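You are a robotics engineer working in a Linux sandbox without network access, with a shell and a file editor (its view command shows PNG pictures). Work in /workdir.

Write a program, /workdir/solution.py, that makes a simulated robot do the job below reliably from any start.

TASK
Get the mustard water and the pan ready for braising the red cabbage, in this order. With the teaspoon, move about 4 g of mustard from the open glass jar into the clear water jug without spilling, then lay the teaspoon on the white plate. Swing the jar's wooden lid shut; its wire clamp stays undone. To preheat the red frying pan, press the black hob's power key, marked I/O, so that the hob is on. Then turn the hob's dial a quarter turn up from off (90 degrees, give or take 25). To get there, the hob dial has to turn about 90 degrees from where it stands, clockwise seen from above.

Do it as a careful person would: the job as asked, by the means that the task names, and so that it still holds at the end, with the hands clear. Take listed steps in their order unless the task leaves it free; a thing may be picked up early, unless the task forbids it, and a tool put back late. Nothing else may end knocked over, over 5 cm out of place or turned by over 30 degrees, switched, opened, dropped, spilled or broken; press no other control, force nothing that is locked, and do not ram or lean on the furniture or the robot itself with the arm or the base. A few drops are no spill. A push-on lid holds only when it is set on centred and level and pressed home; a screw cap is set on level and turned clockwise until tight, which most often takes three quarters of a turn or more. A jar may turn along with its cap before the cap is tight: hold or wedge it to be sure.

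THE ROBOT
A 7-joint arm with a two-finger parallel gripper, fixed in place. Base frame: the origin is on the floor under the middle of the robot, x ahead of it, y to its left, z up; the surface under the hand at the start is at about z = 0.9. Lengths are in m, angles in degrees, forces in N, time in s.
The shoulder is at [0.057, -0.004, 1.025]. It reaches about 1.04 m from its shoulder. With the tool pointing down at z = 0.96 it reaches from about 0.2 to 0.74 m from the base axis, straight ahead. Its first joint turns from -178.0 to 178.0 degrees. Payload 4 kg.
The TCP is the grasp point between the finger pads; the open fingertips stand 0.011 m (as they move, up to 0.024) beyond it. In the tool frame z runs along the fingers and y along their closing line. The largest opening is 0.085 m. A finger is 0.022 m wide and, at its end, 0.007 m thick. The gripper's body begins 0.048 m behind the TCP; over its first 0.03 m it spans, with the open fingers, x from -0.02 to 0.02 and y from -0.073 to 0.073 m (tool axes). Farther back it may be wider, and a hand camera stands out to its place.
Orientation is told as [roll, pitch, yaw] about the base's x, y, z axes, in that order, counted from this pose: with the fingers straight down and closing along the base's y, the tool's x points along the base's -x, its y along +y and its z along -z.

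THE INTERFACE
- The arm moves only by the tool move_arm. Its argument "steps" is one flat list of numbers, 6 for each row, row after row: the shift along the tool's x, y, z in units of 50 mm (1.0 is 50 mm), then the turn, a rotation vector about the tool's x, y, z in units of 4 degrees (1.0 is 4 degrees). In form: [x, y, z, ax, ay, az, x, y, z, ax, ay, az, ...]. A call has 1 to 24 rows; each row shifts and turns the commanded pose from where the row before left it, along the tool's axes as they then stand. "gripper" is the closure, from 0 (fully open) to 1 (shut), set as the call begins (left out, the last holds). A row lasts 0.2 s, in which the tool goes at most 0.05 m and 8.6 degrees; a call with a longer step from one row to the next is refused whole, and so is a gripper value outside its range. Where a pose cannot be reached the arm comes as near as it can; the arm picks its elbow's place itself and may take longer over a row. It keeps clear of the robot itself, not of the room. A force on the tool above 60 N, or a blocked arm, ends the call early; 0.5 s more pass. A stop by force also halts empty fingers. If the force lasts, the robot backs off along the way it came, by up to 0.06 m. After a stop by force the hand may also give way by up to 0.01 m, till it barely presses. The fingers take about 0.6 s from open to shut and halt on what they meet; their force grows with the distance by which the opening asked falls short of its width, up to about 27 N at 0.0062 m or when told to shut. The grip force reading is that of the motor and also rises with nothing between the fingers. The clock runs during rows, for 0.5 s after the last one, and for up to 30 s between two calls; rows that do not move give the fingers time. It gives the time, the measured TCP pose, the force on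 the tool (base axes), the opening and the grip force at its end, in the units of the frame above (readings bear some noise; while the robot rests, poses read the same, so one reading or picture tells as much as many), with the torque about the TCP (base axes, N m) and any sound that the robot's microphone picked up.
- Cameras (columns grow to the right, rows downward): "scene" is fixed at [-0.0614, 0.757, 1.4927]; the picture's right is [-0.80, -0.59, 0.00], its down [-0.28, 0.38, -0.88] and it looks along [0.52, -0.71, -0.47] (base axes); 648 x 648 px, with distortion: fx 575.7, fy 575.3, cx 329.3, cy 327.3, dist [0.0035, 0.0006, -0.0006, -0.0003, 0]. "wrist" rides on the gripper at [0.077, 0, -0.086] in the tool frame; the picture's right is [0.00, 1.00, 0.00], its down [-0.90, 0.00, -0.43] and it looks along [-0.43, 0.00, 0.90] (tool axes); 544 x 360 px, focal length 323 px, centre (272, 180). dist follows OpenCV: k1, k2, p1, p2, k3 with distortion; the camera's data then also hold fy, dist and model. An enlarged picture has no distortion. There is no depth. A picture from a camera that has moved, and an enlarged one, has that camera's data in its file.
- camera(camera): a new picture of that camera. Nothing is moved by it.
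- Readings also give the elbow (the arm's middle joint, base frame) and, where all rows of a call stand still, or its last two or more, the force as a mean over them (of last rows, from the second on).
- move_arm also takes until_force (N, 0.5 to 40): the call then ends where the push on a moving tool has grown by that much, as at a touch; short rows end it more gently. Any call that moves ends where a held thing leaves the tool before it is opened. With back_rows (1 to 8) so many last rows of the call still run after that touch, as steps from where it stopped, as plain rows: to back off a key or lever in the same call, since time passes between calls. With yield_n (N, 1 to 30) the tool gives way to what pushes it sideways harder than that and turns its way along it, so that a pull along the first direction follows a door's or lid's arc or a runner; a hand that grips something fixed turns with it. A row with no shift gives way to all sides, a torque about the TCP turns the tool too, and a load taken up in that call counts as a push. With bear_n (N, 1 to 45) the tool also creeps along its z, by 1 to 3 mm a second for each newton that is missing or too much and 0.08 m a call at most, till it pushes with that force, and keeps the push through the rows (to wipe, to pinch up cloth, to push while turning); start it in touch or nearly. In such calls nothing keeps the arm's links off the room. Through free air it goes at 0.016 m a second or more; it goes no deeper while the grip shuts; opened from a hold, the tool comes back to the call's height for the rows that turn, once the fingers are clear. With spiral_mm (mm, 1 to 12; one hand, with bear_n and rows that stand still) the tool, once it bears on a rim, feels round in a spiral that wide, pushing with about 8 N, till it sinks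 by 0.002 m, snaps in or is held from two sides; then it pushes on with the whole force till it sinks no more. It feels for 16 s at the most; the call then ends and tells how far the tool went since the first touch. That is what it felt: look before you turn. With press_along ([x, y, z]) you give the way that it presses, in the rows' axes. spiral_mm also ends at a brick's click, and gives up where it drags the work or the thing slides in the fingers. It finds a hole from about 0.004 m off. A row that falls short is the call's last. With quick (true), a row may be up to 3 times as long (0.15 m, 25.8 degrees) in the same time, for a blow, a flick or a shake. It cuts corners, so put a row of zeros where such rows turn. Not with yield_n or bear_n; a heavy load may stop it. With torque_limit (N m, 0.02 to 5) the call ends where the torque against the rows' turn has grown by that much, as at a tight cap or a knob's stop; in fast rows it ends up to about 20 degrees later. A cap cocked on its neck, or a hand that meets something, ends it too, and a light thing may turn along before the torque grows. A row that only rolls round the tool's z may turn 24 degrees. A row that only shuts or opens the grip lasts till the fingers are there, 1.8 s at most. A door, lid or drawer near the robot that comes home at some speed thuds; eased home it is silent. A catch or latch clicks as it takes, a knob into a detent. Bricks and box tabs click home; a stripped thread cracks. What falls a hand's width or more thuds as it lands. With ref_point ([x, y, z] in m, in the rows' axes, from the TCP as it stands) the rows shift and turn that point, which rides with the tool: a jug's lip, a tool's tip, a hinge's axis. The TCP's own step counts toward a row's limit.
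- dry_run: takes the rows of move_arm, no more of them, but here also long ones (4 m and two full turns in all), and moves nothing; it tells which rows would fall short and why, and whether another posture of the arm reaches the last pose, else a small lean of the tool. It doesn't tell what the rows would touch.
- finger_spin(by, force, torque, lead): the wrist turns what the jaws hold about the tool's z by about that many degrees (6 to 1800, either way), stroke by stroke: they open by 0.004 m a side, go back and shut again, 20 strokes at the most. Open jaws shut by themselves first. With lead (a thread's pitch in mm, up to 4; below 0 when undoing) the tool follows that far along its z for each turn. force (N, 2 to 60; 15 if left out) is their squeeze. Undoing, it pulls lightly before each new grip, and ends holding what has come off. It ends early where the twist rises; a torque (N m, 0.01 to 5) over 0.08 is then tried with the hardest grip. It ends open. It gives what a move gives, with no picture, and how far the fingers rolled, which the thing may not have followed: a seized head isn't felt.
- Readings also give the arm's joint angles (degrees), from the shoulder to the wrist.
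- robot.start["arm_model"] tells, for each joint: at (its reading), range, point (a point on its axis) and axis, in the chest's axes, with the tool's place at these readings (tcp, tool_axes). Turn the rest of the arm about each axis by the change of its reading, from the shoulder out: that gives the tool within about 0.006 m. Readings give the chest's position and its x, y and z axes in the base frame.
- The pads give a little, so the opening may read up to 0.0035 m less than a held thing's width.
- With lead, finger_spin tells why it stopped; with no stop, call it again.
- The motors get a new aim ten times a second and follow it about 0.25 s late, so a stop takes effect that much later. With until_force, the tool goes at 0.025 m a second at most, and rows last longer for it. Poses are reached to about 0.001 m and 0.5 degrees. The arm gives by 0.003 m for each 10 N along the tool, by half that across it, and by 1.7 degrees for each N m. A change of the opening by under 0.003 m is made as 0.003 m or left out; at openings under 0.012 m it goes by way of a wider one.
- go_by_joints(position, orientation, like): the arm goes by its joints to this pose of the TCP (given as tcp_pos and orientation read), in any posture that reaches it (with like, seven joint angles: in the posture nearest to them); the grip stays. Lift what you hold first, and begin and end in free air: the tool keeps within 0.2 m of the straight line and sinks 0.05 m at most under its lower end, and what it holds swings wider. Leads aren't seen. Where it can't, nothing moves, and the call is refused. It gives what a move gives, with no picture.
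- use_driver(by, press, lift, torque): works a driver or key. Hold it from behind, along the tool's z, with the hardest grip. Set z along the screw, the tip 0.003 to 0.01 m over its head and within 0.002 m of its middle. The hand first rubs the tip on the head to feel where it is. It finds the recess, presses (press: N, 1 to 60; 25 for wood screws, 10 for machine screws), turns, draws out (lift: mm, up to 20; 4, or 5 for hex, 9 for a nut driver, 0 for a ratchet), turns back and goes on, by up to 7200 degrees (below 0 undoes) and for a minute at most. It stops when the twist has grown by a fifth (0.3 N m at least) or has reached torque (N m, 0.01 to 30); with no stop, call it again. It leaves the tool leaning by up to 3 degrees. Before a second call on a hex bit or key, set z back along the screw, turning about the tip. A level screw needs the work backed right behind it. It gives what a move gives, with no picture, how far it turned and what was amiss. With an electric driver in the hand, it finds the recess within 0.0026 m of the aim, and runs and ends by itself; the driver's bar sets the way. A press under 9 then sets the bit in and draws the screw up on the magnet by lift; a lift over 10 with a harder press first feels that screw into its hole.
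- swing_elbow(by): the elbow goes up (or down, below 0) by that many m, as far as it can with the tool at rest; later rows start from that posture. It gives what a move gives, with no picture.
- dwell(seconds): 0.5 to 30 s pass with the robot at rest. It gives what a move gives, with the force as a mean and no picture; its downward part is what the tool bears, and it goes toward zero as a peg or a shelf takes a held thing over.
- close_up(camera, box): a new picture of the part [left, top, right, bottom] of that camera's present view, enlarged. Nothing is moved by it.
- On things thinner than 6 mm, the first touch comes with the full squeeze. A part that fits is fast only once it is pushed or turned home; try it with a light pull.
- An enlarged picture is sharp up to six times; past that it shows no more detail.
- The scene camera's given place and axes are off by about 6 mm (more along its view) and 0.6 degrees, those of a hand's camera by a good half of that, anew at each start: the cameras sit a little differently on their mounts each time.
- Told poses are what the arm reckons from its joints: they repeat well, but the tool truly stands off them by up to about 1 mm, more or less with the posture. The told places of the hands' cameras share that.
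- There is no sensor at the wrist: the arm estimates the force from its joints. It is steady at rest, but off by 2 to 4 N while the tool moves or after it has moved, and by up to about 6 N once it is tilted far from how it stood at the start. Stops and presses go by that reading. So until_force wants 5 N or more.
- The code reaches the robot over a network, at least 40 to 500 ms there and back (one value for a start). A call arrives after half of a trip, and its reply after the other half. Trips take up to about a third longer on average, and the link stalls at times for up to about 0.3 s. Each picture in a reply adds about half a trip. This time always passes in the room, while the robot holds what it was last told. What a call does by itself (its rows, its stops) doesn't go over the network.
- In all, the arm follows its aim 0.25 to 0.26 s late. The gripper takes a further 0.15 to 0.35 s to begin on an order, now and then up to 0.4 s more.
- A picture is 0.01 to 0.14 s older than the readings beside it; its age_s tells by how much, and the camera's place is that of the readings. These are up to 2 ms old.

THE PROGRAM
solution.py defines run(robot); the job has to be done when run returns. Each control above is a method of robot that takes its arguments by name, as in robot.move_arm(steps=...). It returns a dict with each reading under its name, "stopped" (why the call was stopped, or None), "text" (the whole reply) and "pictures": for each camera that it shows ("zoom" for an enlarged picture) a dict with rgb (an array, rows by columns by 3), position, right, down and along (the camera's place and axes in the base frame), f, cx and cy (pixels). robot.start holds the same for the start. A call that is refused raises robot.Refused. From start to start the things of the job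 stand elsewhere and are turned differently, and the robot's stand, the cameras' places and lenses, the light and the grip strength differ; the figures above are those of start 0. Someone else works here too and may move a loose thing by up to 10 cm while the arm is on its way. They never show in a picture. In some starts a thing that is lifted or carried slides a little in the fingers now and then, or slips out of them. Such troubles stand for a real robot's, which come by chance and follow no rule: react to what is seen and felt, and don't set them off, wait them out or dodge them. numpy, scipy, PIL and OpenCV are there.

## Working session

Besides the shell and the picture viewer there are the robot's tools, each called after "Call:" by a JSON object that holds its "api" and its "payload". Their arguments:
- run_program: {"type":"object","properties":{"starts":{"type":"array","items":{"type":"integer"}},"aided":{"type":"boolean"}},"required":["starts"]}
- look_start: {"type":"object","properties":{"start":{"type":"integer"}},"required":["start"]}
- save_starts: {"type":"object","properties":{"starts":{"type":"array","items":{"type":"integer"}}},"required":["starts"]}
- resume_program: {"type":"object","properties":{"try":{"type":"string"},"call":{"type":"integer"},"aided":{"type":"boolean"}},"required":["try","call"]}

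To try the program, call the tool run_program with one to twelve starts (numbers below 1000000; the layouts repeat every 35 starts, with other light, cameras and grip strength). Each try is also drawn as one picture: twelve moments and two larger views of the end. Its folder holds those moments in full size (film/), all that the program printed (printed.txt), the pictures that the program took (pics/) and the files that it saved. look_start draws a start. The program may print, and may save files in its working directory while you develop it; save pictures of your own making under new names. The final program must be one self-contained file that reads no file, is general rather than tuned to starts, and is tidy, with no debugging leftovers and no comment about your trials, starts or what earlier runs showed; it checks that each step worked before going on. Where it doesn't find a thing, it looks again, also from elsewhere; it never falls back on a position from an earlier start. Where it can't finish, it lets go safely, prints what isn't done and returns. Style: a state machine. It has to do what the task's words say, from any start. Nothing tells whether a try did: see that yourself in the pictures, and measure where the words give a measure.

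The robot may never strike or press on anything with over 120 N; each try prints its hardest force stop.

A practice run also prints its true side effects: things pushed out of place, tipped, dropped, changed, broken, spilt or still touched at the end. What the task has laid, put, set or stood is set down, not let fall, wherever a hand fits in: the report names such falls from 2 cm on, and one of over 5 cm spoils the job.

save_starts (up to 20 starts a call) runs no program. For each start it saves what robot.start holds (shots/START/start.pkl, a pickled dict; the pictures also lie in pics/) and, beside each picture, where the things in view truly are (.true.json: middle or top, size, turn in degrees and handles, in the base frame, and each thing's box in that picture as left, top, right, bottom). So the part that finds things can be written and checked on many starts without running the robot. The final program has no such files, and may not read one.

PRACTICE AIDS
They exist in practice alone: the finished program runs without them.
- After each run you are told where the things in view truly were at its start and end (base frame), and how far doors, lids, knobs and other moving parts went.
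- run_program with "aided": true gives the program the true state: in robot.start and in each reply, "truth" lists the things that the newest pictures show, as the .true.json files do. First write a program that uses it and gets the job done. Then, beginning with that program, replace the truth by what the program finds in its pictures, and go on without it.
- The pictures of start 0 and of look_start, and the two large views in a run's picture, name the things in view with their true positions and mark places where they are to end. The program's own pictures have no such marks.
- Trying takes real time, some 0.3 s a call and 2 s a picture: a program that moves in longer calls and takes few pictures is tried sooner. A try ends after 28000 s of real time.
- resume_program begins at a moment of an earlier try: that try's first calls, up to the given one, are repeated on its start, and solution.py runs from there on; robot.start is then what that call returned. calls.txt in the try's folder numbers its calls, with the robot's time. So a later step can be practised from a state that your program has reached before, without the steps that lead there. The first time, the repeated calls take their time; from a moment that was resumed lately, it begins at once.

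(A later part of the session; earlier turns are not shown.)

Call:
{"api": "run_program", "payload": {"starts": [0,1,3,5,10,11,12,13,17], "aided": true}}

```text
start 0: the program ran to its end; ended at 36 s after 21 calls; force stops 0; side effects: none; picture: runs/008_start0/film.png
truly, at the start (base frame, m): teaspoon middle [0.26, 0.294, 0.907], turned -101.0 degrees; clip-top mustard jar middle [0.65, 0.351, 0.957], turned -76.0 degrees; water jug middle [0.329, 0.067, 0.972], turned -115.0 degrees; side plate middle [0.344, -0.195, 0.91], turned 3.0 degrees; wooden jar lid middle [0.67, 0.272, 1.022], turned to 125.0 degrees (shut 0.0, open 125.0); hob power key middle [0.587, -0.145, 0.952], slid to -0.0 (shut 0.0, open 0.002); hob dial middle [0.587, -0.335, 0.965], turned to 0.0 degrees (shut 0.0, open 235.0); red frying pan middle [0.746, -0.339, 0.995], turned -108.0 degrees; linen drawer middle [0.406, -0.327, 0.768], slid to 0.0 (shut 0.0, open 0.34); glass hob middle [0.735, -0.25, 0.926], turned -90.0 degrees
truly, at the end (base frame, m): teaspoon middle [0.26, 0.294, 0.907], turned -101.0 degrees; clip-top mustard jar middle [0.65, 0.351, 0.957], turned -76.0 degrees; water jug middle [0.329, 0.067, 0.972], turned -115.0 degrees; side plate middle [0.344, -0.195, 0.91], turned 3.0 degrees; wooden jar lid middle [0.67, 0.272, 1.022], turned to 125.0 degrees (shut 0.0, open 125.0); hob power key middle [0.587, -0.145, 0.952], slid to -0.0 (shut 0.0, open 0.002); utensil drawer middle [0.406, 0.25, 0.768], slid to 0.0 (shut 0.0, open 0.34); heap of mustard middle [0.595, 0.294, 0.927]; little mustard dish middle [0.595, 0.293, 0.918], turned -92.0 degrees; wire clamp lever middle [0.637, 0.401, 1.017], turned to 155.0 degrees (shut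 0.0, open 155.0); wire clamp loop middle [0.634, 0.413, 1.006], turned to 235.0 degrees (shut 0.0, open 235.0); wire clamp bow middle [0.63, 0.427, 1.007], slid to -0.0 (shut 0.0, open 0.009)
truly, parts that move: wooden jar lid turns from 0 (shut) to 125 (open) degrees: 125 at the start, 125 to 125 on the way, 125 at the end; hob power key slides from 0 (shut) to 2 (open) mm: -0 at the start, -0 to -0 on the way, -0 at the end; hob dial turns from 0 (shut) to 235 (open) degrees: 0 at the start, 0 to 0 on the way, 0 at the end; linen drawer slides from 0 (shut) to 340 (open) mm: 0 at the start, 0 to 0 on the way, 0 at the end; wire clamp lever turns from 0 (shut) to 155 (open) degrees: 155 at the start, 155 to 155 on the way, 155 at the end; wire clamp loop turns from 0 (shut) to 235 (open) degrees: 235 at the start, 235 to 235 on the way, 235 at the end; wire clamp bow slides from 0 (shut) to 9 (open) mm: -0 at the start, -0 to -0 on the way, -0 at the end; utensil drawer slides from 0 (shut) to 340 (open) mm: 0 at the start, 0 to 0 on the way, 0 at the end
'handles': [[0.587, -0.145, 0.953]], 'moves': 'slides', 'axis': [0.0, 0.0, -1.0], 'now': -0.0, 'shut_open': [0.0, 0.002]}, {'name': 'hob dial', 'centre': [0.587, -0.335, 0.965], 'handles': [[0.587, -0.335, 0.969]], 'moves': 'turns', 'axis': [0.0, 0.0, -1.0], 'pivot': [0.587, -0.335, 0.953], 'now': 0.0, 'shut_open': [0.0, 235.0]}, {'name': 'red frying pan', 'centre': [0.746, -0.339, 0.995], 'size': [0.447, 0.256, 0.086], 'yaw': -108.0, 'tilt': 0, 'foot_top_z': [0.952, 1.038], 'handles': [[0.701, -0.478, 1.024]]}, {'name': 'linen drawer', 'centre': [0.406, -0.327, 0.768], 'handles': [[0.186, -0.327, 0.793]], 'moves': 'slides', 'axis': [-1.0, 0.0, 0.0], 'now': 0.0, 'shut_open': [0.0, 0.34]}, {'name': 'glass hob', 'centre':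 [0.735, -0.25, 0.926], 'size': [0.3, 0.37, 0.052], 'yaw': -90.0, 'tilt': 0, 'foot_top_z': [0.9, 0.952]}], 'pictures': {}}
joints [0.3102 0.3574 1.3354] None [51.1, -2.4, -3.5, 64.9, -0.2, 82.8, 0.3] 8.3 [0.3101 0.3577 1.3357]
go [0.4699 0.1492 1.3354] [   0.   35. -160.] err 1.7 mm 0.5 deg F [0.2, 0.3, 0.2] w 0.0853 q [33.8, -3.4, 13.3, 66.4, 0.5, 81.8, -0.3] t 11.1
go [ 0.4814 -0.1129  1.3354] [  0.  35. 165.] err 1.5 mm 0.4 deg F [-0.4, 0.2, 0.1] w 0.0853 q [21.9, -4.8, 32.0, 66.8, 5.0, 81.9, -3.3] t 14.0
go [ 0.3404 -0.3342  1.3354] [ -0.  35. 130.] err 0.7 mm 0.2 deg F [0.9, 0.6, -1.0] w 0.0853 q [10.1, -6.8, 50.1, 66.7, 10.2, 83.0, -6.6] t 16.7
go [ 0.3175 -0.1768  1.1592] [  0.   25.5 145.5] err 0.7 mm 0.4 deg F [0.2, 0.1, -0.4] w 0.0853 q [10.9, -23.3, 24.8, 107.0, 19.6, 70.4, -23.0] t 19.3
plate 25.5 [-34.4743 -18.7013   0.     105.8932   0.      67.3081   0.    ]
go [ 0.5577 -0.2267  1.1277] [  0.   25.5 155.5] err 0.6 mm 0.4 deg F [0.0, -0.1, -1.1] w 0.0853 q [6.2, 15.9, 42.3, 81.7, -16.0, 61.9, 12.9] t 22.8
hob 25.5 [-24.4849  13.7957   0.      80.98     0.      59.7243   0.    ]
go [0.2978 0.0592 1.1892] [   0.    25.5 -166. ] err 0.5 mm 0.5 deg F [0.7, -0.3, -0.2] w 0.0853 q [26.5, -28.1, 4.4, 104.9, 6.1, 77.6, -8.3] t 26.1
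jug 25.5 [ 13.9861 -27.5323   0.     104.5116   0.      77.5207   0.    ]
go [0.6223 0.3345 1.1392] [   0.    25.5 -149.3] err 1.0 mm 0.5 deg F [0.3, 0.0, -0.9] w 0.0853 q [31.7, 29.6, 2.6, 55.1, -2.3, 69.8, 1.3] t 30.3
jar 25.5 [30.7491 29.6138  0.     55.251  -0.     69.6352  0.    ]
go [0.2419 0.2674 1.1462] [   0.    25.5 -124.2] err 1.9 mm 0.3 deg F [0.9, -0.1, 0.1] w 0.0853 q [38.2, -17.4, -11.1, 107.4, -6.5, 64.2, 7.4] t 34.9
spoon 25.5 [ 55.7736 -17.1708   0.     107.3636   0.      64.3071   0.    ]

start 1: the program ran to its end; ended at 31 s after 21 calls; force stops 0; side effects: none; picture: runs/008_start1/film.png
truly, at the start (base frame, m): teaspoon middle [0.329, 0.429, 0.907], turned 22.0 degrees; clip-top mustard jar middle [0.65, 0.351, 0.957], turned -76.0 degrees; water jug middle [0.32, 0.128, 0.972], turned -171.0 degrees; side plate middle [0.38, -0.205, 0.91], turned -172.0 degrees; wooden jar lid middle [0.67, 0.272, 1.022], turned to 125.0 degrees (shut 0.0, open 125.0); hob power key middle [0.587, -0.145, 0.952], slid to -0.0 (shut 0.0, open 0.002); hob dial middle [0.587, -0.335, 0.965], turned to 0.0 degrees (shut 0.0, open 235.0); heap of mustard middle [0.595, 0.294, 0.927]
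truly, at the end (base frame, m): teaspoon middle [0.329, 0.429, 0.907], turned 22.0 degrees; clip-top mustard jar middle [0.65, 0.351, 0.957], turned -76.0 degrees; water jug middle [0.32, 0.128, 0.972], turned -171.0 degrees; side plate middle [0.38, -0.205, 0.91], turned -172.0 degrees; wooden jar lid middle [0.67, 0.272, 1.022], turned to 125.0 degrees (shut 0.0, open 125.0); hob power key middle [0.587, -0.145, 0.952], slid to -0.0 (shut 0.0, open 0.002); hob dial middle [0.587, -0.335, 0.965], turned to 0.0 degrees (shut 0.0, open 235.0); wire clamp bow middle [0.63, 0.427, 1.007], slid to -0.0 (shut 0.0, open 0.009); wire clamp lever middle [0.637, 0.401, 1.017], turned to 155.0 degrees (shut 0.0, open 155.0); wire clamp loop middle [0.634, 0.413, 1.006], turned to 235.0 degrees (shut 0.0, open 235.0); heap of mustard middle [0.595, 0.294, 0.927]; little mustard dish middle [0.595, 0.293, 0.918], turned -92.0 degrees; frankfurter sausage middle [0.65, 0.247, 0.927]; burlap cloth middle [0.664, 0.329, 0.901], its own corners [[0.467, 0.436, 0.901], [0.617, 0.109, 0.901], [0.862, 0.222, 0.901], [0.715, 0.55, 0.901]], 100% lying open; hot dog bun middle [0.656, 0.24, 0.931]
truly, parts that move: wooden jar lid turns from 0 (shut) to 125 (open) degrees: 125 at the start, 125 to 125 on the way, 125 at the end; hob power key slides from 0 (shut) to 2 (open) mm: -0 at the start, -0 to -0 on the way, -0 at the end; hob dial turns from 0 (shut) to 235 (open) degrees: 0 at the start, 0 to 0 on the way, 0 at the end; wire clamp lever turns from 0 (shut) to 155 (open) degrees: 155 at the start, 155 to 155 on the way, 155 at the end; wire clamp loop turns from 0 (shut) to 235 (open) degrees: 235 at the start, 235 to 235 on the way, 235 at the end; wire clamp bow slides from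 0 (shut) to 9 (open) mm: -0 at the start, -0 to -0 on the way, -0 at the end
, 'yaw': -172.0, 'tilt': 0, 'foot_top_z': [0.9, 0.92]}, {'name': 'wooden jar lid', 'centre': [0.67, 0.272, 1.022], 'handles': [[0.672, 0.265, 1.031]], 'moves': 'turns', 'axis': [0.97, 0.25, 0.0], 'pivot': [0.66, 0.311, 1.001], 'now': 125.0, 'shut_open': [0.0, 125.0]}, {'name': 'hob power key', 'centre': [0.587, -0.145, 0.952], 'handles': [[0.587, -0.145, 0.953]], 'moves': 'slides', 'axis': [0.0, 0.0, -1.0], 'now': -0.0, 'shut_open': [0.0, 0.002]}, {'name': 'hob dial', 'centre': [0.587, -0.335, 0.965], 'handles': [[0.587, -0.335, 0.969]], 'moves': 'turns', 'axis': [0.0, 0.0, -1.0], 'pivot': [0.587, -0.335, 0.953], 'now': 0.0, 'shut_open': [0.0, 235.0]}, {'name': 'heap of mustard', 'centre': [0.595, 0.294, 0.927], 'corners': [[0.619, 0.287, 0.931], [0.601, 0.317, 0.931], [0.57, 0.299, 0.931], [0.593, 0.269, 0.926]], 'top_z': 0.957}], 'pictures': {}}
joints [0.3102 0.3574 1.3354] None [42.5, -2.7, -11.2, 65.5, -1.0, 82.0, 1.0] 8.5 [0.3099 0.3572 1.3355]
go [0.4699 0.1492 1.3354] [   0.   35. -160.] err 1.2 mm 0.4 deg F [0.8, -1.6, 0.0] w 0.0853 q [25.8, -2.7, 5.7, 65.4, 0.2, 82.7, 0.0] t 10.8
go [ 0.4814 -0.1129  1.3354] [  0.  35. 165.] err 1.1 mm 0.4 deg F [1.3, -1.9, -0.3] w 0.0853 q [9.6, -4.1, 21.7, 66.7, 2.9, 81.7, -1.9] t 13.8
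go [ 0.3404 -0.3342  1.3354] [ -0.  35. 130.] err 0.7 mm 0.4 deg F [1.8, -1.6, -0.9] w 0.0853 q [-5.9, -4.9, 38.3, 66.4, 6.1, 82.7, -4.2] t 16.0
go [ 0.3529 -0.1877  1.1592] [  0.   25.5 147.4] err 0.7 mm 0.1 deg F [0.5, -0.6, 0.5] w 0.0853 q [3.1, -16.3, 24.2, 103.3, 12.4, 66.9, -13.2] t 18.8
plate 25.5 [-32.6446 -13.7079   0.     102.765    0.      65.443   -0.    ]
go [ 0.5577 -0.2267  1.1277] [  0.   25.5 155.5] err 1.3 mm 0.2 deg F [1.1, -2.5, -0.7] w 0.0853 q [-0.8, 14.4, 32.0, 82.0, -11.6, 60.6, 9.0] t 21.6
hob 25.5 [-24.4849  13.7957   0.      80.98     0.      59.7243   0.    ]
go [0.2912 0.1138 1.1892] [   0.    25.5 -153.8] err 2.5 mm 0.1 deg F [-0.4, -2.2, 0.3] w 0.0853 q [21.0, -25.9, -1.7, 104.2, -2.2, 76.3, 3.6] t 25.3
jug 25.5 [ 26.2114 -25.8067   0.     103.8475  -0.      76.4592   0.    ]
go [0.6223 0.3345 1.1392] [   0.    25.5 -149.3] err 1.5 mm 0.3 deg F [-0.5, -2.1, 0.7] w 0.0853 q [26.9, 30.1, -7.7, 54.8, 4.8, 70.0, -2.5] t 28.3
jar 25.5 [30.7491 29.6138  0.     55.251  -0.     69.6352  0.    ]
go [0.3119 0.4018 1.1462] [   0.    25.5 -122.1] err 1.6 mm 0.3 deg F [0.8, -1.0, 1.0] w 0.0853 q [38.7, 4.4, -21.1, 89.6, 2.7, 60.8, -2.0] t 30.9
spoon 25.5 [57.9107  3.7005  0.     89.7517  0.     61.0477  0.    ]

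start 3: the program ran to its end; ended at 33 s after 21 calls; force stops 0; side effects: none; picture: runs/008_start3/film.png
truly, at the start (base frame, m): teaspoon middle [0.283, 0.319, 0.907], turned 121.0 degrees; clip-top mustard jar middle [0.65, 0.351, 0.957], turned -76.0 degrees; water jug middle [0.344, 0.088, 0.972], turned -54.0 degrees; side plate middle [0.36, -0.311, 0.91], turned -38.0 degrees; wooden jar lid middle [0.67, 0.272, 1.022], turned to 125.0 degrees (shut 0.0, open 125.0); hob power key middle [0.587, -0.145, 0.952], slid to -0.0 (shut 0.0, open 0.002); hob dial middle [0.587, -0.335, 0.965], turned to 0.0 degrees (shut 0.0, open 235.0); silicone turner middle [0.647, -0.015, 0.908], turned 180.0 degrees
truly, at the end (base frame, m): teaspoon middle [0.283, 0.319, 0.907], turned 121.0 degrees; clip-top mustard jar middle [0.65, 0.351, 0.957], turned -76.0 degrees; water jug middle [0.344, 0.088, 0.972], turned -54.0 degrees; side plate middle [0.36, -0.311, 0.91], turned -38.0 degrees; wooden jar lid middle [0.67, 0.272, 1.022], turned to 125.0 degrees (shut 0.0, open 125.0); hob dial middle [0.587, -0.335, 0.965], turned to 0.0 degrees (shut 0.0, open 235.0); heap of mustard middle [0.595, 0.294, 0.927]; little mustard dish middle [0.595, 0.293, 0.918], turned -92.0 degrees; utensil drawer middle [0.406, 0.25, 0.768], slid to 0.0 (shut 0.0, open 0.34); wire clamp lever middle [0.637, 0.401, 1.017], turned to 155.0 degrees (shut 0.0, open 155.0); wire clamp loop middle [0.634, 0.413, 1.006], turned to 235.0 degrees (shut 0.0, open 235.0); wire clamp bow middle [0.63, 0.427, 1.007], slid to -0.0 (shut 0.0, open 0.009); frankfurter sausage middle [0.65, 0.247, 0.927]; hot dog bun middle [0.656, 0.24, 0.931]
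truly, parts that move: wooden jar lid turns from 0 (shut) to 125 (open) degrees: 125 at the start, 125 to 125 on the way, 125 at the end; hob power key slides from 0 (shut) to 2 (open) mm: -0 at the start, -0 to -0 on the way, -0 at the end; hob dial turns from 0 (shut) to 235 (open) degrees: 0 at the start, 0 to 0 on the way, 0 at the end; wire clamp lever turns from 0 (shut) to 155 (open) degrees: 155 at the start, 155 to 155 on the way, 155 at the end; linen drawer slides from 0 (shut) to 340 (open) mm: 0 at the start, 0 to 0 on the way, 0 at the end; wire clamp loop turns from 0 (shut) to 235 (open) degrees: 235 at the start, 235 to 235 on the way, 235 at the end; wire clamp bow slides from 0 (shut) to 9 (open) mm: -0 at the start, -0 to -0 on the way, -0 at the end; utensil drawer slides from 0 (shut) to 340 (open) mm: 0 at the start, 0 to 0 on the way, 0 at the end
: -38.0, 'tilt': 0, 'foot_top_z': [0.9, 0.92]}, {'name': 'wooden jar lid', 'centre': [0.67, 0.272, 1.022], 'handles': [[0.672, 0.265, 1.031]], 'moves': 'turns', 'axis': [0.97, 0.25, 0.0], 'pivot': [0.66, 0.311, 1.001], 'now': 125.0, 'shut_open': [0.0, 125.0]}, {'name': 'hob power key', 'centre': [0.587, -0.145, 0.952], 'handles': [[0.587, -0.145, 0.953]], 'moves': 'slides', 'axis': [0.0, 0.0, -1.0], 'now': -0.0, 'shut_open': [0.0, 0.002]}, {'name': 'hob dial', 'centre': [0.587, -0.335, 0.965], 'handles': [[0.587, -0.335, 0.969]], 'moves': 'turns', 'axis': [0.0, 0.0, -1.0], 'pivot': [0.587, -0.335, 0.953], 'now': 0.0, 'shut_open': [0.0, 235.0]}, {'name': 'silicone turner', 'centre': [0.647, -0.015, 0.908], 'size': [0.325, 0.068, 0.016], 'yaw': 180.0, 'tilt': 0, 'foot_top_z': [0.9, 0.916], 'handles': [[0.575, -0.015, 0.908]]}], 'pictures': {}}
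joints [0.3102 0.3574 1.3354] None [51.0, -2.9, -3.2, 65.8, -0.6, 81.9, 0.7] 9.5 [0.3103 0.3572 1.3352]
go [0.4699 0.1492 1.3354] [   0.   35. -160.] err 1.2 mm 0.3 deg F [-0.3, -0.2, 1.3] w 0.0851 q [34.1, -3.1, 12.8, 65.5, 1.2, 82.8, -0.8] t 12.7
go [ 0.4814 -0.1129  1.3354] [  0.  35. 165.] err 1.1 mm 0.3 deg F [0.9, 0.4, 1.3] w 0.0851 q [21.7, -4.7, 32.2, 66.6, 4.7, 82.2, -3.2] t 15.1
go [ 0.3404 -0.3342  1.3354] [ -0.  35. 130.] err 2.3 mm 0.3 deg F [0.0, -1.4, 0.4] w 0.0851 q [10.1, -6.5, 50.2, 66.2, 10.1, 83.1, -6.3] t 18.4
go [ 0.3377 -0.2879  1.1592] [  0.   25.5 134. ] err 1.4 mm 0.6 deg F [0.3, -2.2, 0.6] w 0.0851 q [10.4, -12.1, 44.3, 99.0, 14.9, 64.4, -14.5] t 20.6
plate 25.5 [-46.0314  -6.5008   0.      97.2488  -0.      63.7521   0.    ]
go [ 0.5577 -0.2267  1.1277] [  0.   25.5 155.5] err 0.8 mm 0.5 deg F [-0.2, -1.6, 0.8] w 0.0851 q [7.7, 16.4, 44.8, 81.3, -17.2, 62.5, 13.6] t 22.9
hob 25.5 [-24.4849  13.7957   0.      80.98     0.      59.7243   0.    ]
go [0.3133 0.0785 1.1892] [   0.    25.5 -162.8] err 2.1 mm 0.8 deg F [1.6, -0.8, 1.3] w 0.0851 q [30.4, -26.0, 5.1, 104.3, 6.4, 75.6, -8.3] t 25.9
jug 25.5 [ 17.2161 -24.7744   0.     103.4177   0.      75.8566   0.    ]
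go [0.6223 0.3345 1.1392] [   0.    25.5 -149.3] err 2.7 mm 0.6 deg F [0.8, -2.0, 1.1] w 0.0851 q [33.3, 29.9, 5.6, 55.0, -4.2, 70.1, 2.4] t 29.3
jar 25.5 [30.7491 29.6138  0.     55.251  -0.     69.6352  0.    ]
go [0.2646 0.2927 1.1462] [  -0.    25.5 -125. ] err 1.0 mm 0.5 deg F [0.5, -0.9, 2.8] w 0.0851 q [44.6, -12.7, -7.6, 104.5, -3.0, 62.3, 3.5] t 32.7
spoon 25.5 [ 55.0442 -12.409    0.     104.2283  -0.      62.6807   0.    ]

start 5: the program ran to its end; ended at 29 s after 21 calls; force stops 0; side effects: none; picture: runs/008_start5/film.png
truly, at the start (base frame, m): teaspoon middle [0.416, 0.401, 0.907], turned -95.0 degrees; clip-top mustard jar middle [0.7, 0.351, 0.957], turned -76.0 degrees; water jug middle [0.352, 0.007, 0.972], turned 100.0 degrees; side plate middle [0.439, -0.278, 0.91], turned -144.0 degrees; wooden jar lid middle [0.72, 0.272, 1.022], turned to 125.0 degrees (shut 0.0, open 125.0); hob power key middle [0.637, -0.145, 0.952], slid to -0.0 (shut 0.0, open 0.002); hob dial middle [0.637, -0.335, 0.965], turned to 0.0 degrees (shut 0.0, open 235.0)
truly, at the end (base frame, m): teaspoon middle [0.416, 0.401, 0.907], turned -95.0 degrees; clip-top mustard jar middle [0.7, 0.351, 0.957], turned -76.0 degrees; water jug middle [0.352, 0.007, 0.972], turned 100.0 degrees; side plate middle [0.439, -0.278, 0.91], turned -144.0 degrees; wooden jar lid middle [0.72, 0.272, 1.022], turned to 125.0 degrees (shut 0.0, open 125.0); hob power key middle [0.637, -0.145, 0.952], slid to -0.0 (shut 0.0, open 0.002); hob dial middle [0.637, -0.335, 0.965], turned to 0.0 degrees (shut 0.0, open 235.0); wire clamp lever middle [0.687, 0.401, 1.017], turned to 155.0 degrees (shut 0.0, open 155.0); wire clamp bow middle [0.68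, 0.427, 1.007], slid to -0.0 (shut 0.0, open 0.009); heap of mustard middle [0.645, 0.294, 0.927]; little mustard dish middle [0.645, 0.293, 0.918], turned -92.0 degrees; frankfurter sausage middle [0.7, 0.247, 0.927]; hot dog bun middle [0.706, 0.24, 0.931]; burlap cloth middle [0.714, 0.329, 0.901], its own corners [[0.517, 0.436, 0.901], [0.667, 0.109, 0.901], [0.912, 0.222, 0.901], [0.765, 0.55, 0.901]], 100% lying open
truly, parts that move: wooden jar lid turns from 0 (shut) to 125 (open) degrees: 125 at the start, 125 to 125 on the way, 125 at the end; hob power key slides from 0 (shut) to 2 (open) mm: -0 at the start, -0 to -0 on the way, -0 at the end; hob dial turns from 0 (shut) to 235 (open) degrees: 0 at the start, 0 to 0 on the way, 0 at the end; wire clamp lever turns from 0 (shut) to 155 (open) degrees: 155 at the start, 155 to 155 on the way, 155 at the end; wire clamp bow slides from 0 (shut) to 9 (open) mm: -0 at the start, -0 to -0 on the way, -0 at the end; wire clamp loop turns from 0 (shut) to 235 (open) degrees: 235 at the start, 235 to 235 on the way, 235 at the end
 0.145], 'yaw': 100.0, 'tilt': 0, 'foot_top_z': [0.9, 1.045], 'handles': [[0.338, 0.087, 0.98]]}, {'name': 'side plate', 'centre': [0.439, -0.278, 0.91], 'size': [0.2, 0.197, 0.02], 'yaw': -144.0, 'tilt': 0, 'foot_top_z': [0.9, 0.92]}, {'name': 'wooden jar lid', 'centre': [0.72, 0.272, 1.022], 'handles': [[0.722, 0.265, 1.031]], 'moves': 'turns', 'axis': [0.97, 0.25, 0.0], 'pivot': [0.71, 0.311, 1.001], 'now': 125.0, 'shut_open': [0.0, 125.0]}, {'name': 'hob power key', 'centre': [0.637, -0.145, 0.952], 'handles': [[0.637, -0.145, 0.953]], 'moves': 'slides', 'axis': [0.0, 0.0, -1.0], 'now': -0.0, 'shut_open': [0.0, 0.002]}, {'name': 'hob dial', 'centre': [0.637, -0.335, 0.965], 'handles':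 [[0.637, -0.335, 0.969]], 'moves': 'turns', 'axis': [0.0, 0.0, -1.0], 'pivot': [0.637, -0.335, 0.953], 'now': 0.0, 'shut_open': [0.0, 235.0]}], 'pictures': {}}
joints [0.3102 0.3574 1.3354] None [49.0, -2.6, -5.2, 65.3, -0.6, 82.5, 0.7] 8.5 [0.3101 0.3569 1.3349]
go [0.4699 0.1492 1.3354] [   0.   35. -160.] err 0.3 mm 0.4 deg F [-2.6, -0.5, 0.4] w 0.0853 q [32.0, -3.3, 11.3, 66.1, 0.6, 82.1, -0.3] t 10.8
go [ 0.4814 -0.1129  1.3354] [  0.  35. 165.] err 0.8 mm 0.3 deg F [-3.6, -0.1, 1.2] w 0.0853 q [22.0, -4.7, 32.3, 66.7, 4.9, 82.1, -3.0] t 13.0
go [ 0.3404 -0.3342  1.3354] [ -0.  35. 130.] err 2.0 mm 0.4 deg F [-1.9, 0.9, 1.8] w 0.0853 q [10.3, -6.9, 49.9, 66.5, 10.5, 83.4, -6.8] t 15.0
go [ 0.4131 -0.259   1.1592] [  0.   25.5 143.7] err 1.4 mm 0.4 deg F [-1.7, 0.5, 1.7] w 0.0853 q [12.7, -3.5, 46.3, 93.7, 4.1, 63.1, -3.5] t 17.0
plate 25.5 [-36.2604  -1.3173   0.      92.538    0.      63.2793  -0.    ]
go [ 0.6073 -0.2276  1.1277] [  0.   25.5 157.4] err 1.3 mm 0.2 deg F [-2.8, 0.6, -0.2] w 0.0853 q [4.8, 23.0, 44.3, 73.2, -22.9, 65.3, 16.3] t 19.4
hob 25.5 [-22.5846  20.2079   0.      72.0553   0.      62.2368   0.    ]
go [0.3199 0.0062 1.1892] [   0.    25.5 -178.6] err 2.3 mm 0.3 deg F [-2.5, -1.2, 0.8] w 0.0853 q [26.4, -26.8, 10.0, 104.4, 11.3, 77.1, -15.3] t 22.8
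jug 25.5 [  1.3733 -25.4933   0.     103.7196   0.      76.2737   0.    ]
go [0.6717 0.3355 1.1392] [  -0.    25.5 -151.3] err 1.1 mm 0.4 deg F [-2.1, -1.1, 2.2] w 0.0853 q [30.1, 37.8, 4.0, 40.9, -3.2, 76.3, 1.4] t 26.0
jar 25.5 [28.742  37.4481  0.     41.5703 -0.     75.4816  0.    ]
go [0.3947 0.377  1.1462] [   0.    25.5 -131.6] err 1.8 mm 0.4 deg F [-0.5, -0.5, -0.4] w 0.0853 q [45.5, 7.6, -3.4, 85.7, 0.9, 61.0, -0.3] t 28.4
spoon 25.5 [48.402   7.7663  0.     85.1418  0.     61.592   0.    ]

start 10: the program ran to its end; ended at 30 s after 21 calls; force stops 0; side effects: none; picture: runs/008_start10/film.png
truly, at the start (base frame, m): teaspoon middle [0.343, 0.405, 0.907], turned 142.0 degrees; clip-top mustard jar middle [0.65, 0.351, 0.957], turned -76.0 degrees; water jug middle [0.327, 0.206, 0.972], turned -13.0 degrees; side plate middle [0.393, -0.252, 0.91], turned 13.0 degrees; wooden jar lid middle [0.67, 0.272, 1.022], turned to 125.0 degrees (shut 0.0, open 125.0); hob power key middle [0.587, -0.145, 0.952], slid to -0.0 (shut 0.0, open 0.002); hob dial middle [0.587, -0.335, 0.965], turned to 0.0 degrees (shut 0.0, open 235.0); heap of mustard middle [0.595, 0.294, 0.927]; little mustard dish middle [0.595, 0.293, 0.918], turned -92.0 degrees; silicone turner middle [0.647, -0.015, 0.908], turned 180.0 degrees; hot dog bun middle [0.656, 0.24, 0.931]; frankfurter sausage middle [0.65, 0.247, 0.927]; wire clamp lever middle [0.637, 0.401, 1.017], turned to 155.0 degrees (shut 0.0, open 155.0)
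truly, at the end (base frame, m): teaspoon middle [0.343, 0.405, 0.907], turned 142.0 degrees; clip-top mustard jar middle [0.65, 0.351, 0.957], turned -76.0 degrees; water jug middle [0.327, 0.206, 0.972], turned -13.0 degrees; side plate middle [0.393, -0.252, 0.91], turned 13.0 degrees; wooden jar lid middle [0.67, 0.272, 1.022], turned to 125.0 degrees (shut 0.0, open 125.0); hob power key middle [0.587, -0.145, 0.952], slid to -0.0 (shut 0.0, open 0.002); hob dial middle [0.587, -0.335, 0.965], turned to 0.0 degrees (shut 0.0, open 235.0); wire clamp lever middle [0.637, 0.401, 1.017], turned to 155.0 degrees (shut 0.0, open 155.0); wire clamp bow middle [0.63, 0.427, 1.007], slid to -0.0 (shut 0.0, open 0.009); wire clamp loop middle [0.634, 0.413, 1.006], turned to 235.0 degrees (shut 0.0, open 235.0); heap of mustard middle [0.595, 0.294, 0.927]; little mustard dish middle [0.595, 0.293, 0.918], turned -92.0 degrees; utensil drawer middle [0.406, 0.25, 0.768], slid to 0.0 (shut 0.0, open 0.34); frankfurter sausage middle [0.65, 0.247, 0.927]; hot dog bun middle [0.656, 0.24, 0.931]; burlap cloth middle [0.664, 0.329, 0.901], its own corners [[0.467, 0.436, 0.901], [0.617, 0.109, 0.901], [0.862, 0.222, 0.901], [0.715, 0.55, 0.901]], 100% lying open
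truly, parts that move: wooden jar lid turns from 0 (shut) to 125 (open) degrees: 125 at the start, 125 to 125 on the way, 125 at the end; hob power key slides from 0 (shut) to 2 (open) mm: -0 at the start, -0 to -0 on the way, -0 at the end; hob dial turns from 0 (shut) to 235 (open) degrees: 0 at the start, 0 to 0 on the way, 0 at the end; wire clamp lever turns from 0 (shut) to 155 (open) degrees: 155 at the start, 155 to 155 on the way, 155 at the end; linen drawer slides from 0 (shut) to 340 (open) mm: 0 at the start, 0 to 0 on the way, 0 at the end; utensil drawer slides from 0 (shut) to 340 (open) mm: 0 at the start, 0 to 0 on the way, 0 at the end; wire clamp loop turns from 0 (shut) to 235 (open) degrees: 235 at the start, 235 to 235 on the way, 235 at the end; wire clamp bow slides from 0 (shut) to 9 (open) mm: -0 at the start, -0 to -0 on the way, -0 at the end
size': [0.06, 0.06, 0.035], 'yaw': -92.0, 'tilt': 0, 'foot_top_z': [0.901, 0.936]}, {'name': 'silicone turner', 'centre': [0.647, -0.015, 0.908], 'size': [0.325, 0.068, 0.016], 'yaw': 180.0, 'tilt': 0, 'foot_top_z': [0.9, 0.916], 'handles': [[0.575, -0.015, 0.908]]}, {'name': 'hot dog bun', 'centre': [0.656, 0.24, 0.931], 'corners': [[0.703, 0.296, 0.91], [0.667, 0.316, 0.945], [0.604, 0.186, 0.945], [0.642, 0.167, 0.917]], 'top_z': 0.964}, {'name': 'frankfurter sausage', 'centre': [0.65, 0.247, 0.927], 'corners': [[0.69, 0.314, 0.926], [0.678, 0.32, 0.926], [0.61, 0.18, 0.926], [0.622, 0.174, 0.927]], 'top_z': 0.937}, {'name': 'wire clamp lever', 'centre': [0.637, 0.401, 1.017], 'handles': [[0.636, 0.405, 1.033]], 'moves': 'turns', 'axis': [0.97, 0.25, 0.0], 'pivot': [0.64, 0.39, 1.001], 'now': 155.0, 'shut_open': [0.0, 155.0]}], 'pictures': {}}
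joints [0.3102 0.3574 1.3354] None [54.2, -2.7, -0.6, 65.4, 0.0, 82.5, 0.5] 8.7 [0.3099 0.3571 1.3353]
go [0.4699 0.1492 1.3354] [   0.   35. -160.] err 2.0 mm 0.6 deg F [-3.2, -0.2, 0.4] w 0.0852 q [36.9, -3.5, 15.6, 66.5, 1.3, 82.0, -1.3] t 11.1
go [ 0.4814 -0.1129  1.3354] [  0.  35. 165.] err 1.2 mm 0.6 deg F [-3.3, -1.8, 0.4] w 0.0852 q [20.2, -4.6, 31.1, 66.6, 4.1, 82.0, -2.3] t 13.5
go [ 0.3404 -0.3342  1.3354] [ -0.  35. 130.] err 1.6 mm 0.3 deg F [-1.9, -4.6, 1.0] w 0.0852 q [9.3, -6.7, 49.5, 66.5, 10.0, 83.3, -6.6] t 15.9
go [ 0.3674 -0.2326  1.1592] [  0.   25.5 142.9] err 1.5 mm 0.5 deg F [-0.6, -3.7, -0.6] w 0.0852 q [13.3, -13.2, 38.3, 100.3, 14.6, 65.1, -14.5] t 18.2
plate 25.5 [-37.1169  -8.4965   0.      98.8959  -0.      64.1006   0.    ]
go [ 0.5577 -0.2267  1.1277] [  0.   25.5 155.5] err 0.8 mm 0.4 deg F [-3.7, -3.6, 0.6] w 0.0852 q [7.6, 16.3, 44.3, 81.5, -16.7, 62.2, 13.0] t 20.1
hob 25.5 [-24.4849  13.7957   0.      80.98     0.      59.7243   0.    ]
go [0.3016 0.1864 1.1892] [   0.    25.5 -142.3] err 2.4 mm 0.3 deg F [-2.9, -0.5, 0.5] w 0.0852 q [39.1, -19.7, 0.6, 101.4, 0.9, 72.6, -0.8] t 23.5
jug 25.5 [ 37.6515 -19.2977   0.     100.7319   0.      73.0658   0.    ]
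go [0.6223 0.3345 1.1392] [   0.    25.5 -149.3] err 1.9 mm 0.3 deg F [-2.6, -0.3, -0.2] w 0.0852 q [33.8, 29.5, 6.0, 55.3, -3.8, 69.8, 2.4] t 27.0
jar 25.5 [30.7491 29.6138  0.     55.251  -0.     69.6352  0.    ]
go [0.3246 0.3787 1.1462] [   0.    25.5 -124.9] err 1.3 mm 0.4 deg F [0.1, 0.0, 0.8] w 0.0852 q [49.9, 1.9, -5.1, 91.8, 0.1, 60.5, 0.0] t 29.7
spoon 25.5 [55.0555  2.0307  0.     91.5335 -0.     60.9358  0.    ]

start 11: the program ran to its end; ended at 28 s after 21 calls; force stops 0; side effects: none; picture: runs/008_start11/film.png
truly, at the start (base frame, m): teaspoon middle [0.435, 0.257, 0.907], turned -21.0 degrees; clip-top mustard jar middle [0.7, 0.301, 0.957], turned -76.0 degrees; water jug middle [0.343, -0.015, 0.972], turned -101.0 degrees; side plate middle [0.437, -0.247, 0.91], turned -99.0 degrees; wooden jar lid middle [0.72, 0.222, 1.022], turned to 125.0 degrees (shut 0.0, open 125.0); hob power key middle [0.637, -0.195, 0.952], slid to -0.0 (shut 0.0, open 0.002); hob dial middle [0.637, -0.385, 0.965], turned to 0.0 degrees (shut 0.0, open 235.0)
truly, at the end (base frame, m): teaspoon middle [0.435, 0.257, 0.907], turned -21.0 degrees; clip-top mustard jar middle [0.7, 0.301, 0.957], turned -76.0 degrees; water jug middle [0.343, -0.015, 0.972], turned -101.0 degrees; side plate middle [0.437, -0.247, 0.91], turned -99.0 degrees; wooden jar lid middle [0.72, 0.222, 1.022], turned to 125.0 degrees (shut 0.0, open 125.0); hob power key middle [0.637, -0.195, 0.952], slid to -0.0 (shut 0.0, open 0.002); hob dial middle [0.637, -0.385, 0.965], turned to 0.0 degrees (shut 0.0, open 235.0); heap of mustard middle [0.645, 0.244, 0.927]; wire clamp lever middle [0.687, 0.351, 1.017], turned to 155.0 degrees (shut 0.0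, open 155.0); little mustard dish middle [0.645, 0.243, 0.918], turned -92.0 degrees; wire clamp bow middle [0.68, 0.377, 1.007], slid to -0.0 (shut 0.0, open 0.009); frankfurter sausage middle [0.7, 0.197, 0.927]; hot dog bun middle [0.706, 0.19, 0.931]; burlap cloth middle [0.714, 0.279, 0.901], its own corners [[0.517, 0.386, 0.901], [0.667, 0.059, 0.901], [0.912, 0.172, 0.901], [0.765, 0.5, 0.901]], 100% lying open
truly, parts that move: wooden jar lid turns from 0 (shut) to 125 (open) degrees: 125 at the start, 125 to 125 on the way, 125 at the end; hob power key slides from 0 (shut) to 2 (open) mm: -0 at the start, -0 to -0 on the way, -0 at the end; hob dial turns from 0 (shut) to 235 (open) degrees: 0 at the start, 0 to 0 on the way, 0 at the end; wire clamp lever turns from 0 (shut) to 155 (open) degrees: 155 at the start, 155 to 155 on the way, 155 at the end; wire clamp loop turns from 0 (shut) to 235 (open) degrees: 235 at the start, 235 to 235 on the way, 235 at the end; wire clamp bow slides from 0 (shut) to 9 (open) mm: -0 at the start, -0 to -0 on the way, -0 at the end
yaw': -101.0, 'tilt': 0, 'foot_top_z': [0.9, 1.045], 'handles': [[0.329, -0.094, 0.98]]}, {'name': 'side plate', 'centre': [0.437, -0.247, 0.91], 'size': [0.2, 0.197, 0.02], 'yaw': -99.0, 'tilt': 0, 'foot_top_z': [0.9, 0.92]}, {'name': 'wooden jar lid', 'centre': [0.72, 0.222, 1.022], 'handles': [[0.722, 0.215, 1.031]], 'moves': 'turns', 'axis': [0.97, 0.25, 0.0], 'pivot': [0.71, 0.261, 1.001], 'now': 125.0, 'shut_open': [0.0, 125.0]}, {'name': 'hob power key', 'centre': [0.637, -0.195, 0.952], 'handles': [[0.637, -0.195, 0.953]], 'moves': 'slides', 'axis': [0.0, 0.0, -1.0], 'now': -0.0, 'shut_open': [0.0, 0.002]}, {'name': 'hob dial', 'centre': [0.637, -0.385, 0.965], 'handles': [[0.637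, -0.385, 0.969]], 'moves': 'turns', 'axis': [0.0, 0.0, -1.0], 'pivot': [0.637, -0.385, 0.953], 'now': 0.0, 'shut_open': [0.0, 235.0]}], 'pictures': {}}
joints [0.3102 0.3574 1.3354] None [50.1, -2.7, -4.0, 65.5, -0.9, 82.3, 0.7] 7.6 [0.3103 0.3573 1.3352]
go [0.4699 0.1492 1.3354] [   0.   35. -160.] err 1.0 mm 0.2 deg F [-1.3, -3.5, -0.4] w 0.0851 q [39.0, -3.5, 16.9, 66.0, 2.2, 82.3, -1.5] t 10.3
go [ 0.4814 -0.1129  1.3354] [  0.  35. 165.] err 0.6 mm 0.4 deg F [-1.8, -1.6, -2.6] w 0.0851 q [21.9, -4.4, 33.0, 66.4, 3.9, 82.4, -2.4] t 12.3
go [ 0.3404 -0.3342  1.3354] [ -0.  35. 130.] err 1.3 mm 0.1 deg F [-1.1, -1.5, -1.8] w 0.0851 q [11.1, -7.1, 50.6, 66.7, 10.7, 82.9, -7.0] t 15.1
go [ 0.4101 -0.2294  1.1592] [  0.   25.5 146.8] err 1.2 mm 0.3 deg F [-1.8, -1.2, -1.0] w 0.0851 q [17.3, -7.2, 44.3, 96.2, 8.4, 63.9, -7.5] t 16.9
plate 25.5 [-33.2317  -3.9538   0.      95.0122  -0.      63.4416   0.    ]
go [ 0.6082 -0.2755  1.1277] [  0.   25.5 153.3] err 1.5 mm 0.3 deg F [-1.3, -1.3, -0.3] w 0.0851 q [0.1, 26.7, 46.6, 68.7, -26.3, 67.4, 17.2] t 18.9
hob 25.5 [-26.6841  23.2337   0.      67.5308   0.      63.7356  -0.    ]
go [ 0.3109 -0.0133  1.1892] [  0.   25.5 177. ] err 1.0 mm 0.4 deg F [-0.7, -2.5, -0.6] w 0.0851 q [24.1, -28.5, 10.4, 104.8, 12.4, 78.5, -16.8] t 21.8
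jug 25.5 [ -3.034  -26.6851   0.     104.1941   0.      76.991    0.    ]
go [0.6708 0.2873 1.1392] [   0.    25.5 -154.8] err 0.7 mm 0.4 deg F [-2.8, -0.5, -1.7] w 0.0851 q [28.5, 33.4, 8.1, 48.7, -5.9, 73.0, 3.0] t 25.6
jar 25.5 [25.1882 33.1647  0.     49.2101 -0.     72.1252  0.    ]
go [0.4085 0.2388 1.1462] [   0.    25.5 -145.6] err 2.2 mm 0.5 deg F [-0.8, -0.7, -0.9] w 0.0851 q [35.9, -3.8, 1.3, 97.8, 0.3, 60.0, -0.4] t 27.6
spoon 25.5 [34.4241 -3.3502  0.     96.8313 -0.     61.0189  0.    ]

start 12: the program ran to its end; ended at 37 s after 21 calls; force stops 0; side effects: none; picture: runs/008_start12/film.png
truly, at the start (base frame, m): teaspoon middle [0.382, 0.126, 0.907], turned -43.0 degrees; clip-top mustard jar middle [0.65, 0.151, 0.957], turned -76.0 degrees; water jug middle [0.339, -0.099, 0.972], turned 9.0 degrees; side plate middle [0.389, -0.435, 0.91], turned -121.0 degrees; wooden jar lid middle [0.67, 0.072, 1.022], turned to 125.0 degrees (shut 0.0, open 125.0); hob power key middle [0.587, -0.345, 0.952], slid to -0.0 (shut 0.0, open 0.002); hob dial middle [0.587, -0.535, 0.965], turned to 0.0 degrees (shut 0.0, open 235.0); heap of mustard middle [0.595, 0.094, 0.927]; little mustard dish middle [0.595, 0.093, 0.918], turned -92.0 degrees; silicone turner middle [0.647, -0.215, 0.908], turned 180.0 degrees
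truly, at the end (base frame, m): teaspoon middle [0.382, 0.126, 0.907], turned -43.0 degrees; clip-top mustard jar middle [0.65, 0.151, 0.957], turned -76.0 degrees; water jug middle [0.339, -0.099, 0.972], turned 9.0 degrees; side plate middle [0.389, -0.435, 0.91], turned -121.0 degrees; wooden jar lid middle [0.67, 0.072, 1.022], turned to 125.0 degrees (shut 0.0, open 125.0); hob power key middle [0.587, -0.345, 0.952], slid to -0.0 (shut 0.0, open 0.002); hob dial middle [0.587, -0.535, 0.965], turned to 0.0 degrees (shut 0.0, open 235.0); wire clamp lever middle [0.637, 0.201, 1.017], turned to 155.0 degrees (shut 0.0, open 155.0); heap of mustard middle [0.595, 0.094, 0.927]; wire clamp loop middle [0.634, 0.213, 1.006], turned to 235.0 degrees (shut 0.0, open 235.0); wire clamp bow middle [0.63, 0.227, 1.007], slid to -0.0 (shut 0.0, open 0.009); little mustard dish middle [0.595, 0.093, 0.918], turned -92.0 degrees; frankfurter sausage middle [0.65, 0.047, 0.927]; hot dog bun middle [0.656, 0.04, 0.931]; utensil drawer middle [0.406, 0.05, 0.768], slid to 0.0 (shut 0.0, open 0.34); burlap cloth middle [0.664, 0.129, 0.901], its own corners [[0.467, 0.236, 0.901], [0.617, -0.091, 0.901], [0.862, 0.022, 0.901], [0.715, 0.35, 0.901]], 100% lying open
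truly, parts that move: wooden jar lid turns from 0 (shut) to 125 (open) degrees: 125 at the start, 125 to 125 on the way, 125 at the end; hob power key slides from 0 (shut) to 2 (open) mm: -0 at the start, -0 to -0 on the way, -0 at the end; hob dial turns from 0 (shut) to 235 (open) degrees: 0 at the start, 0 to 0 on the way, 0 at the end; wire clamp lever turns from 0 (shut) to 155 (open) degrees: 155 at the start, 155 to 155 on the way, 155 at the end; wire clamp loop turns from 0 (shut) to 235 (open) degrees: 235 at the start, 235 to 235 on the way, 235 at the end; wire clamp bow slides from 0 (shut) to 9 (open) mm: -0 at the start, -0 to -0 on the way, -0 at the end; linen drawer slides from 0 (shut) to 340 (open) mm: 0 at the start, 0 to 0 on the way, 0 at the end; utensil drawer slides from 0 (shut) to 340 (open) mm: 0 at the start, 0 to 0 on the way, 0 at the end
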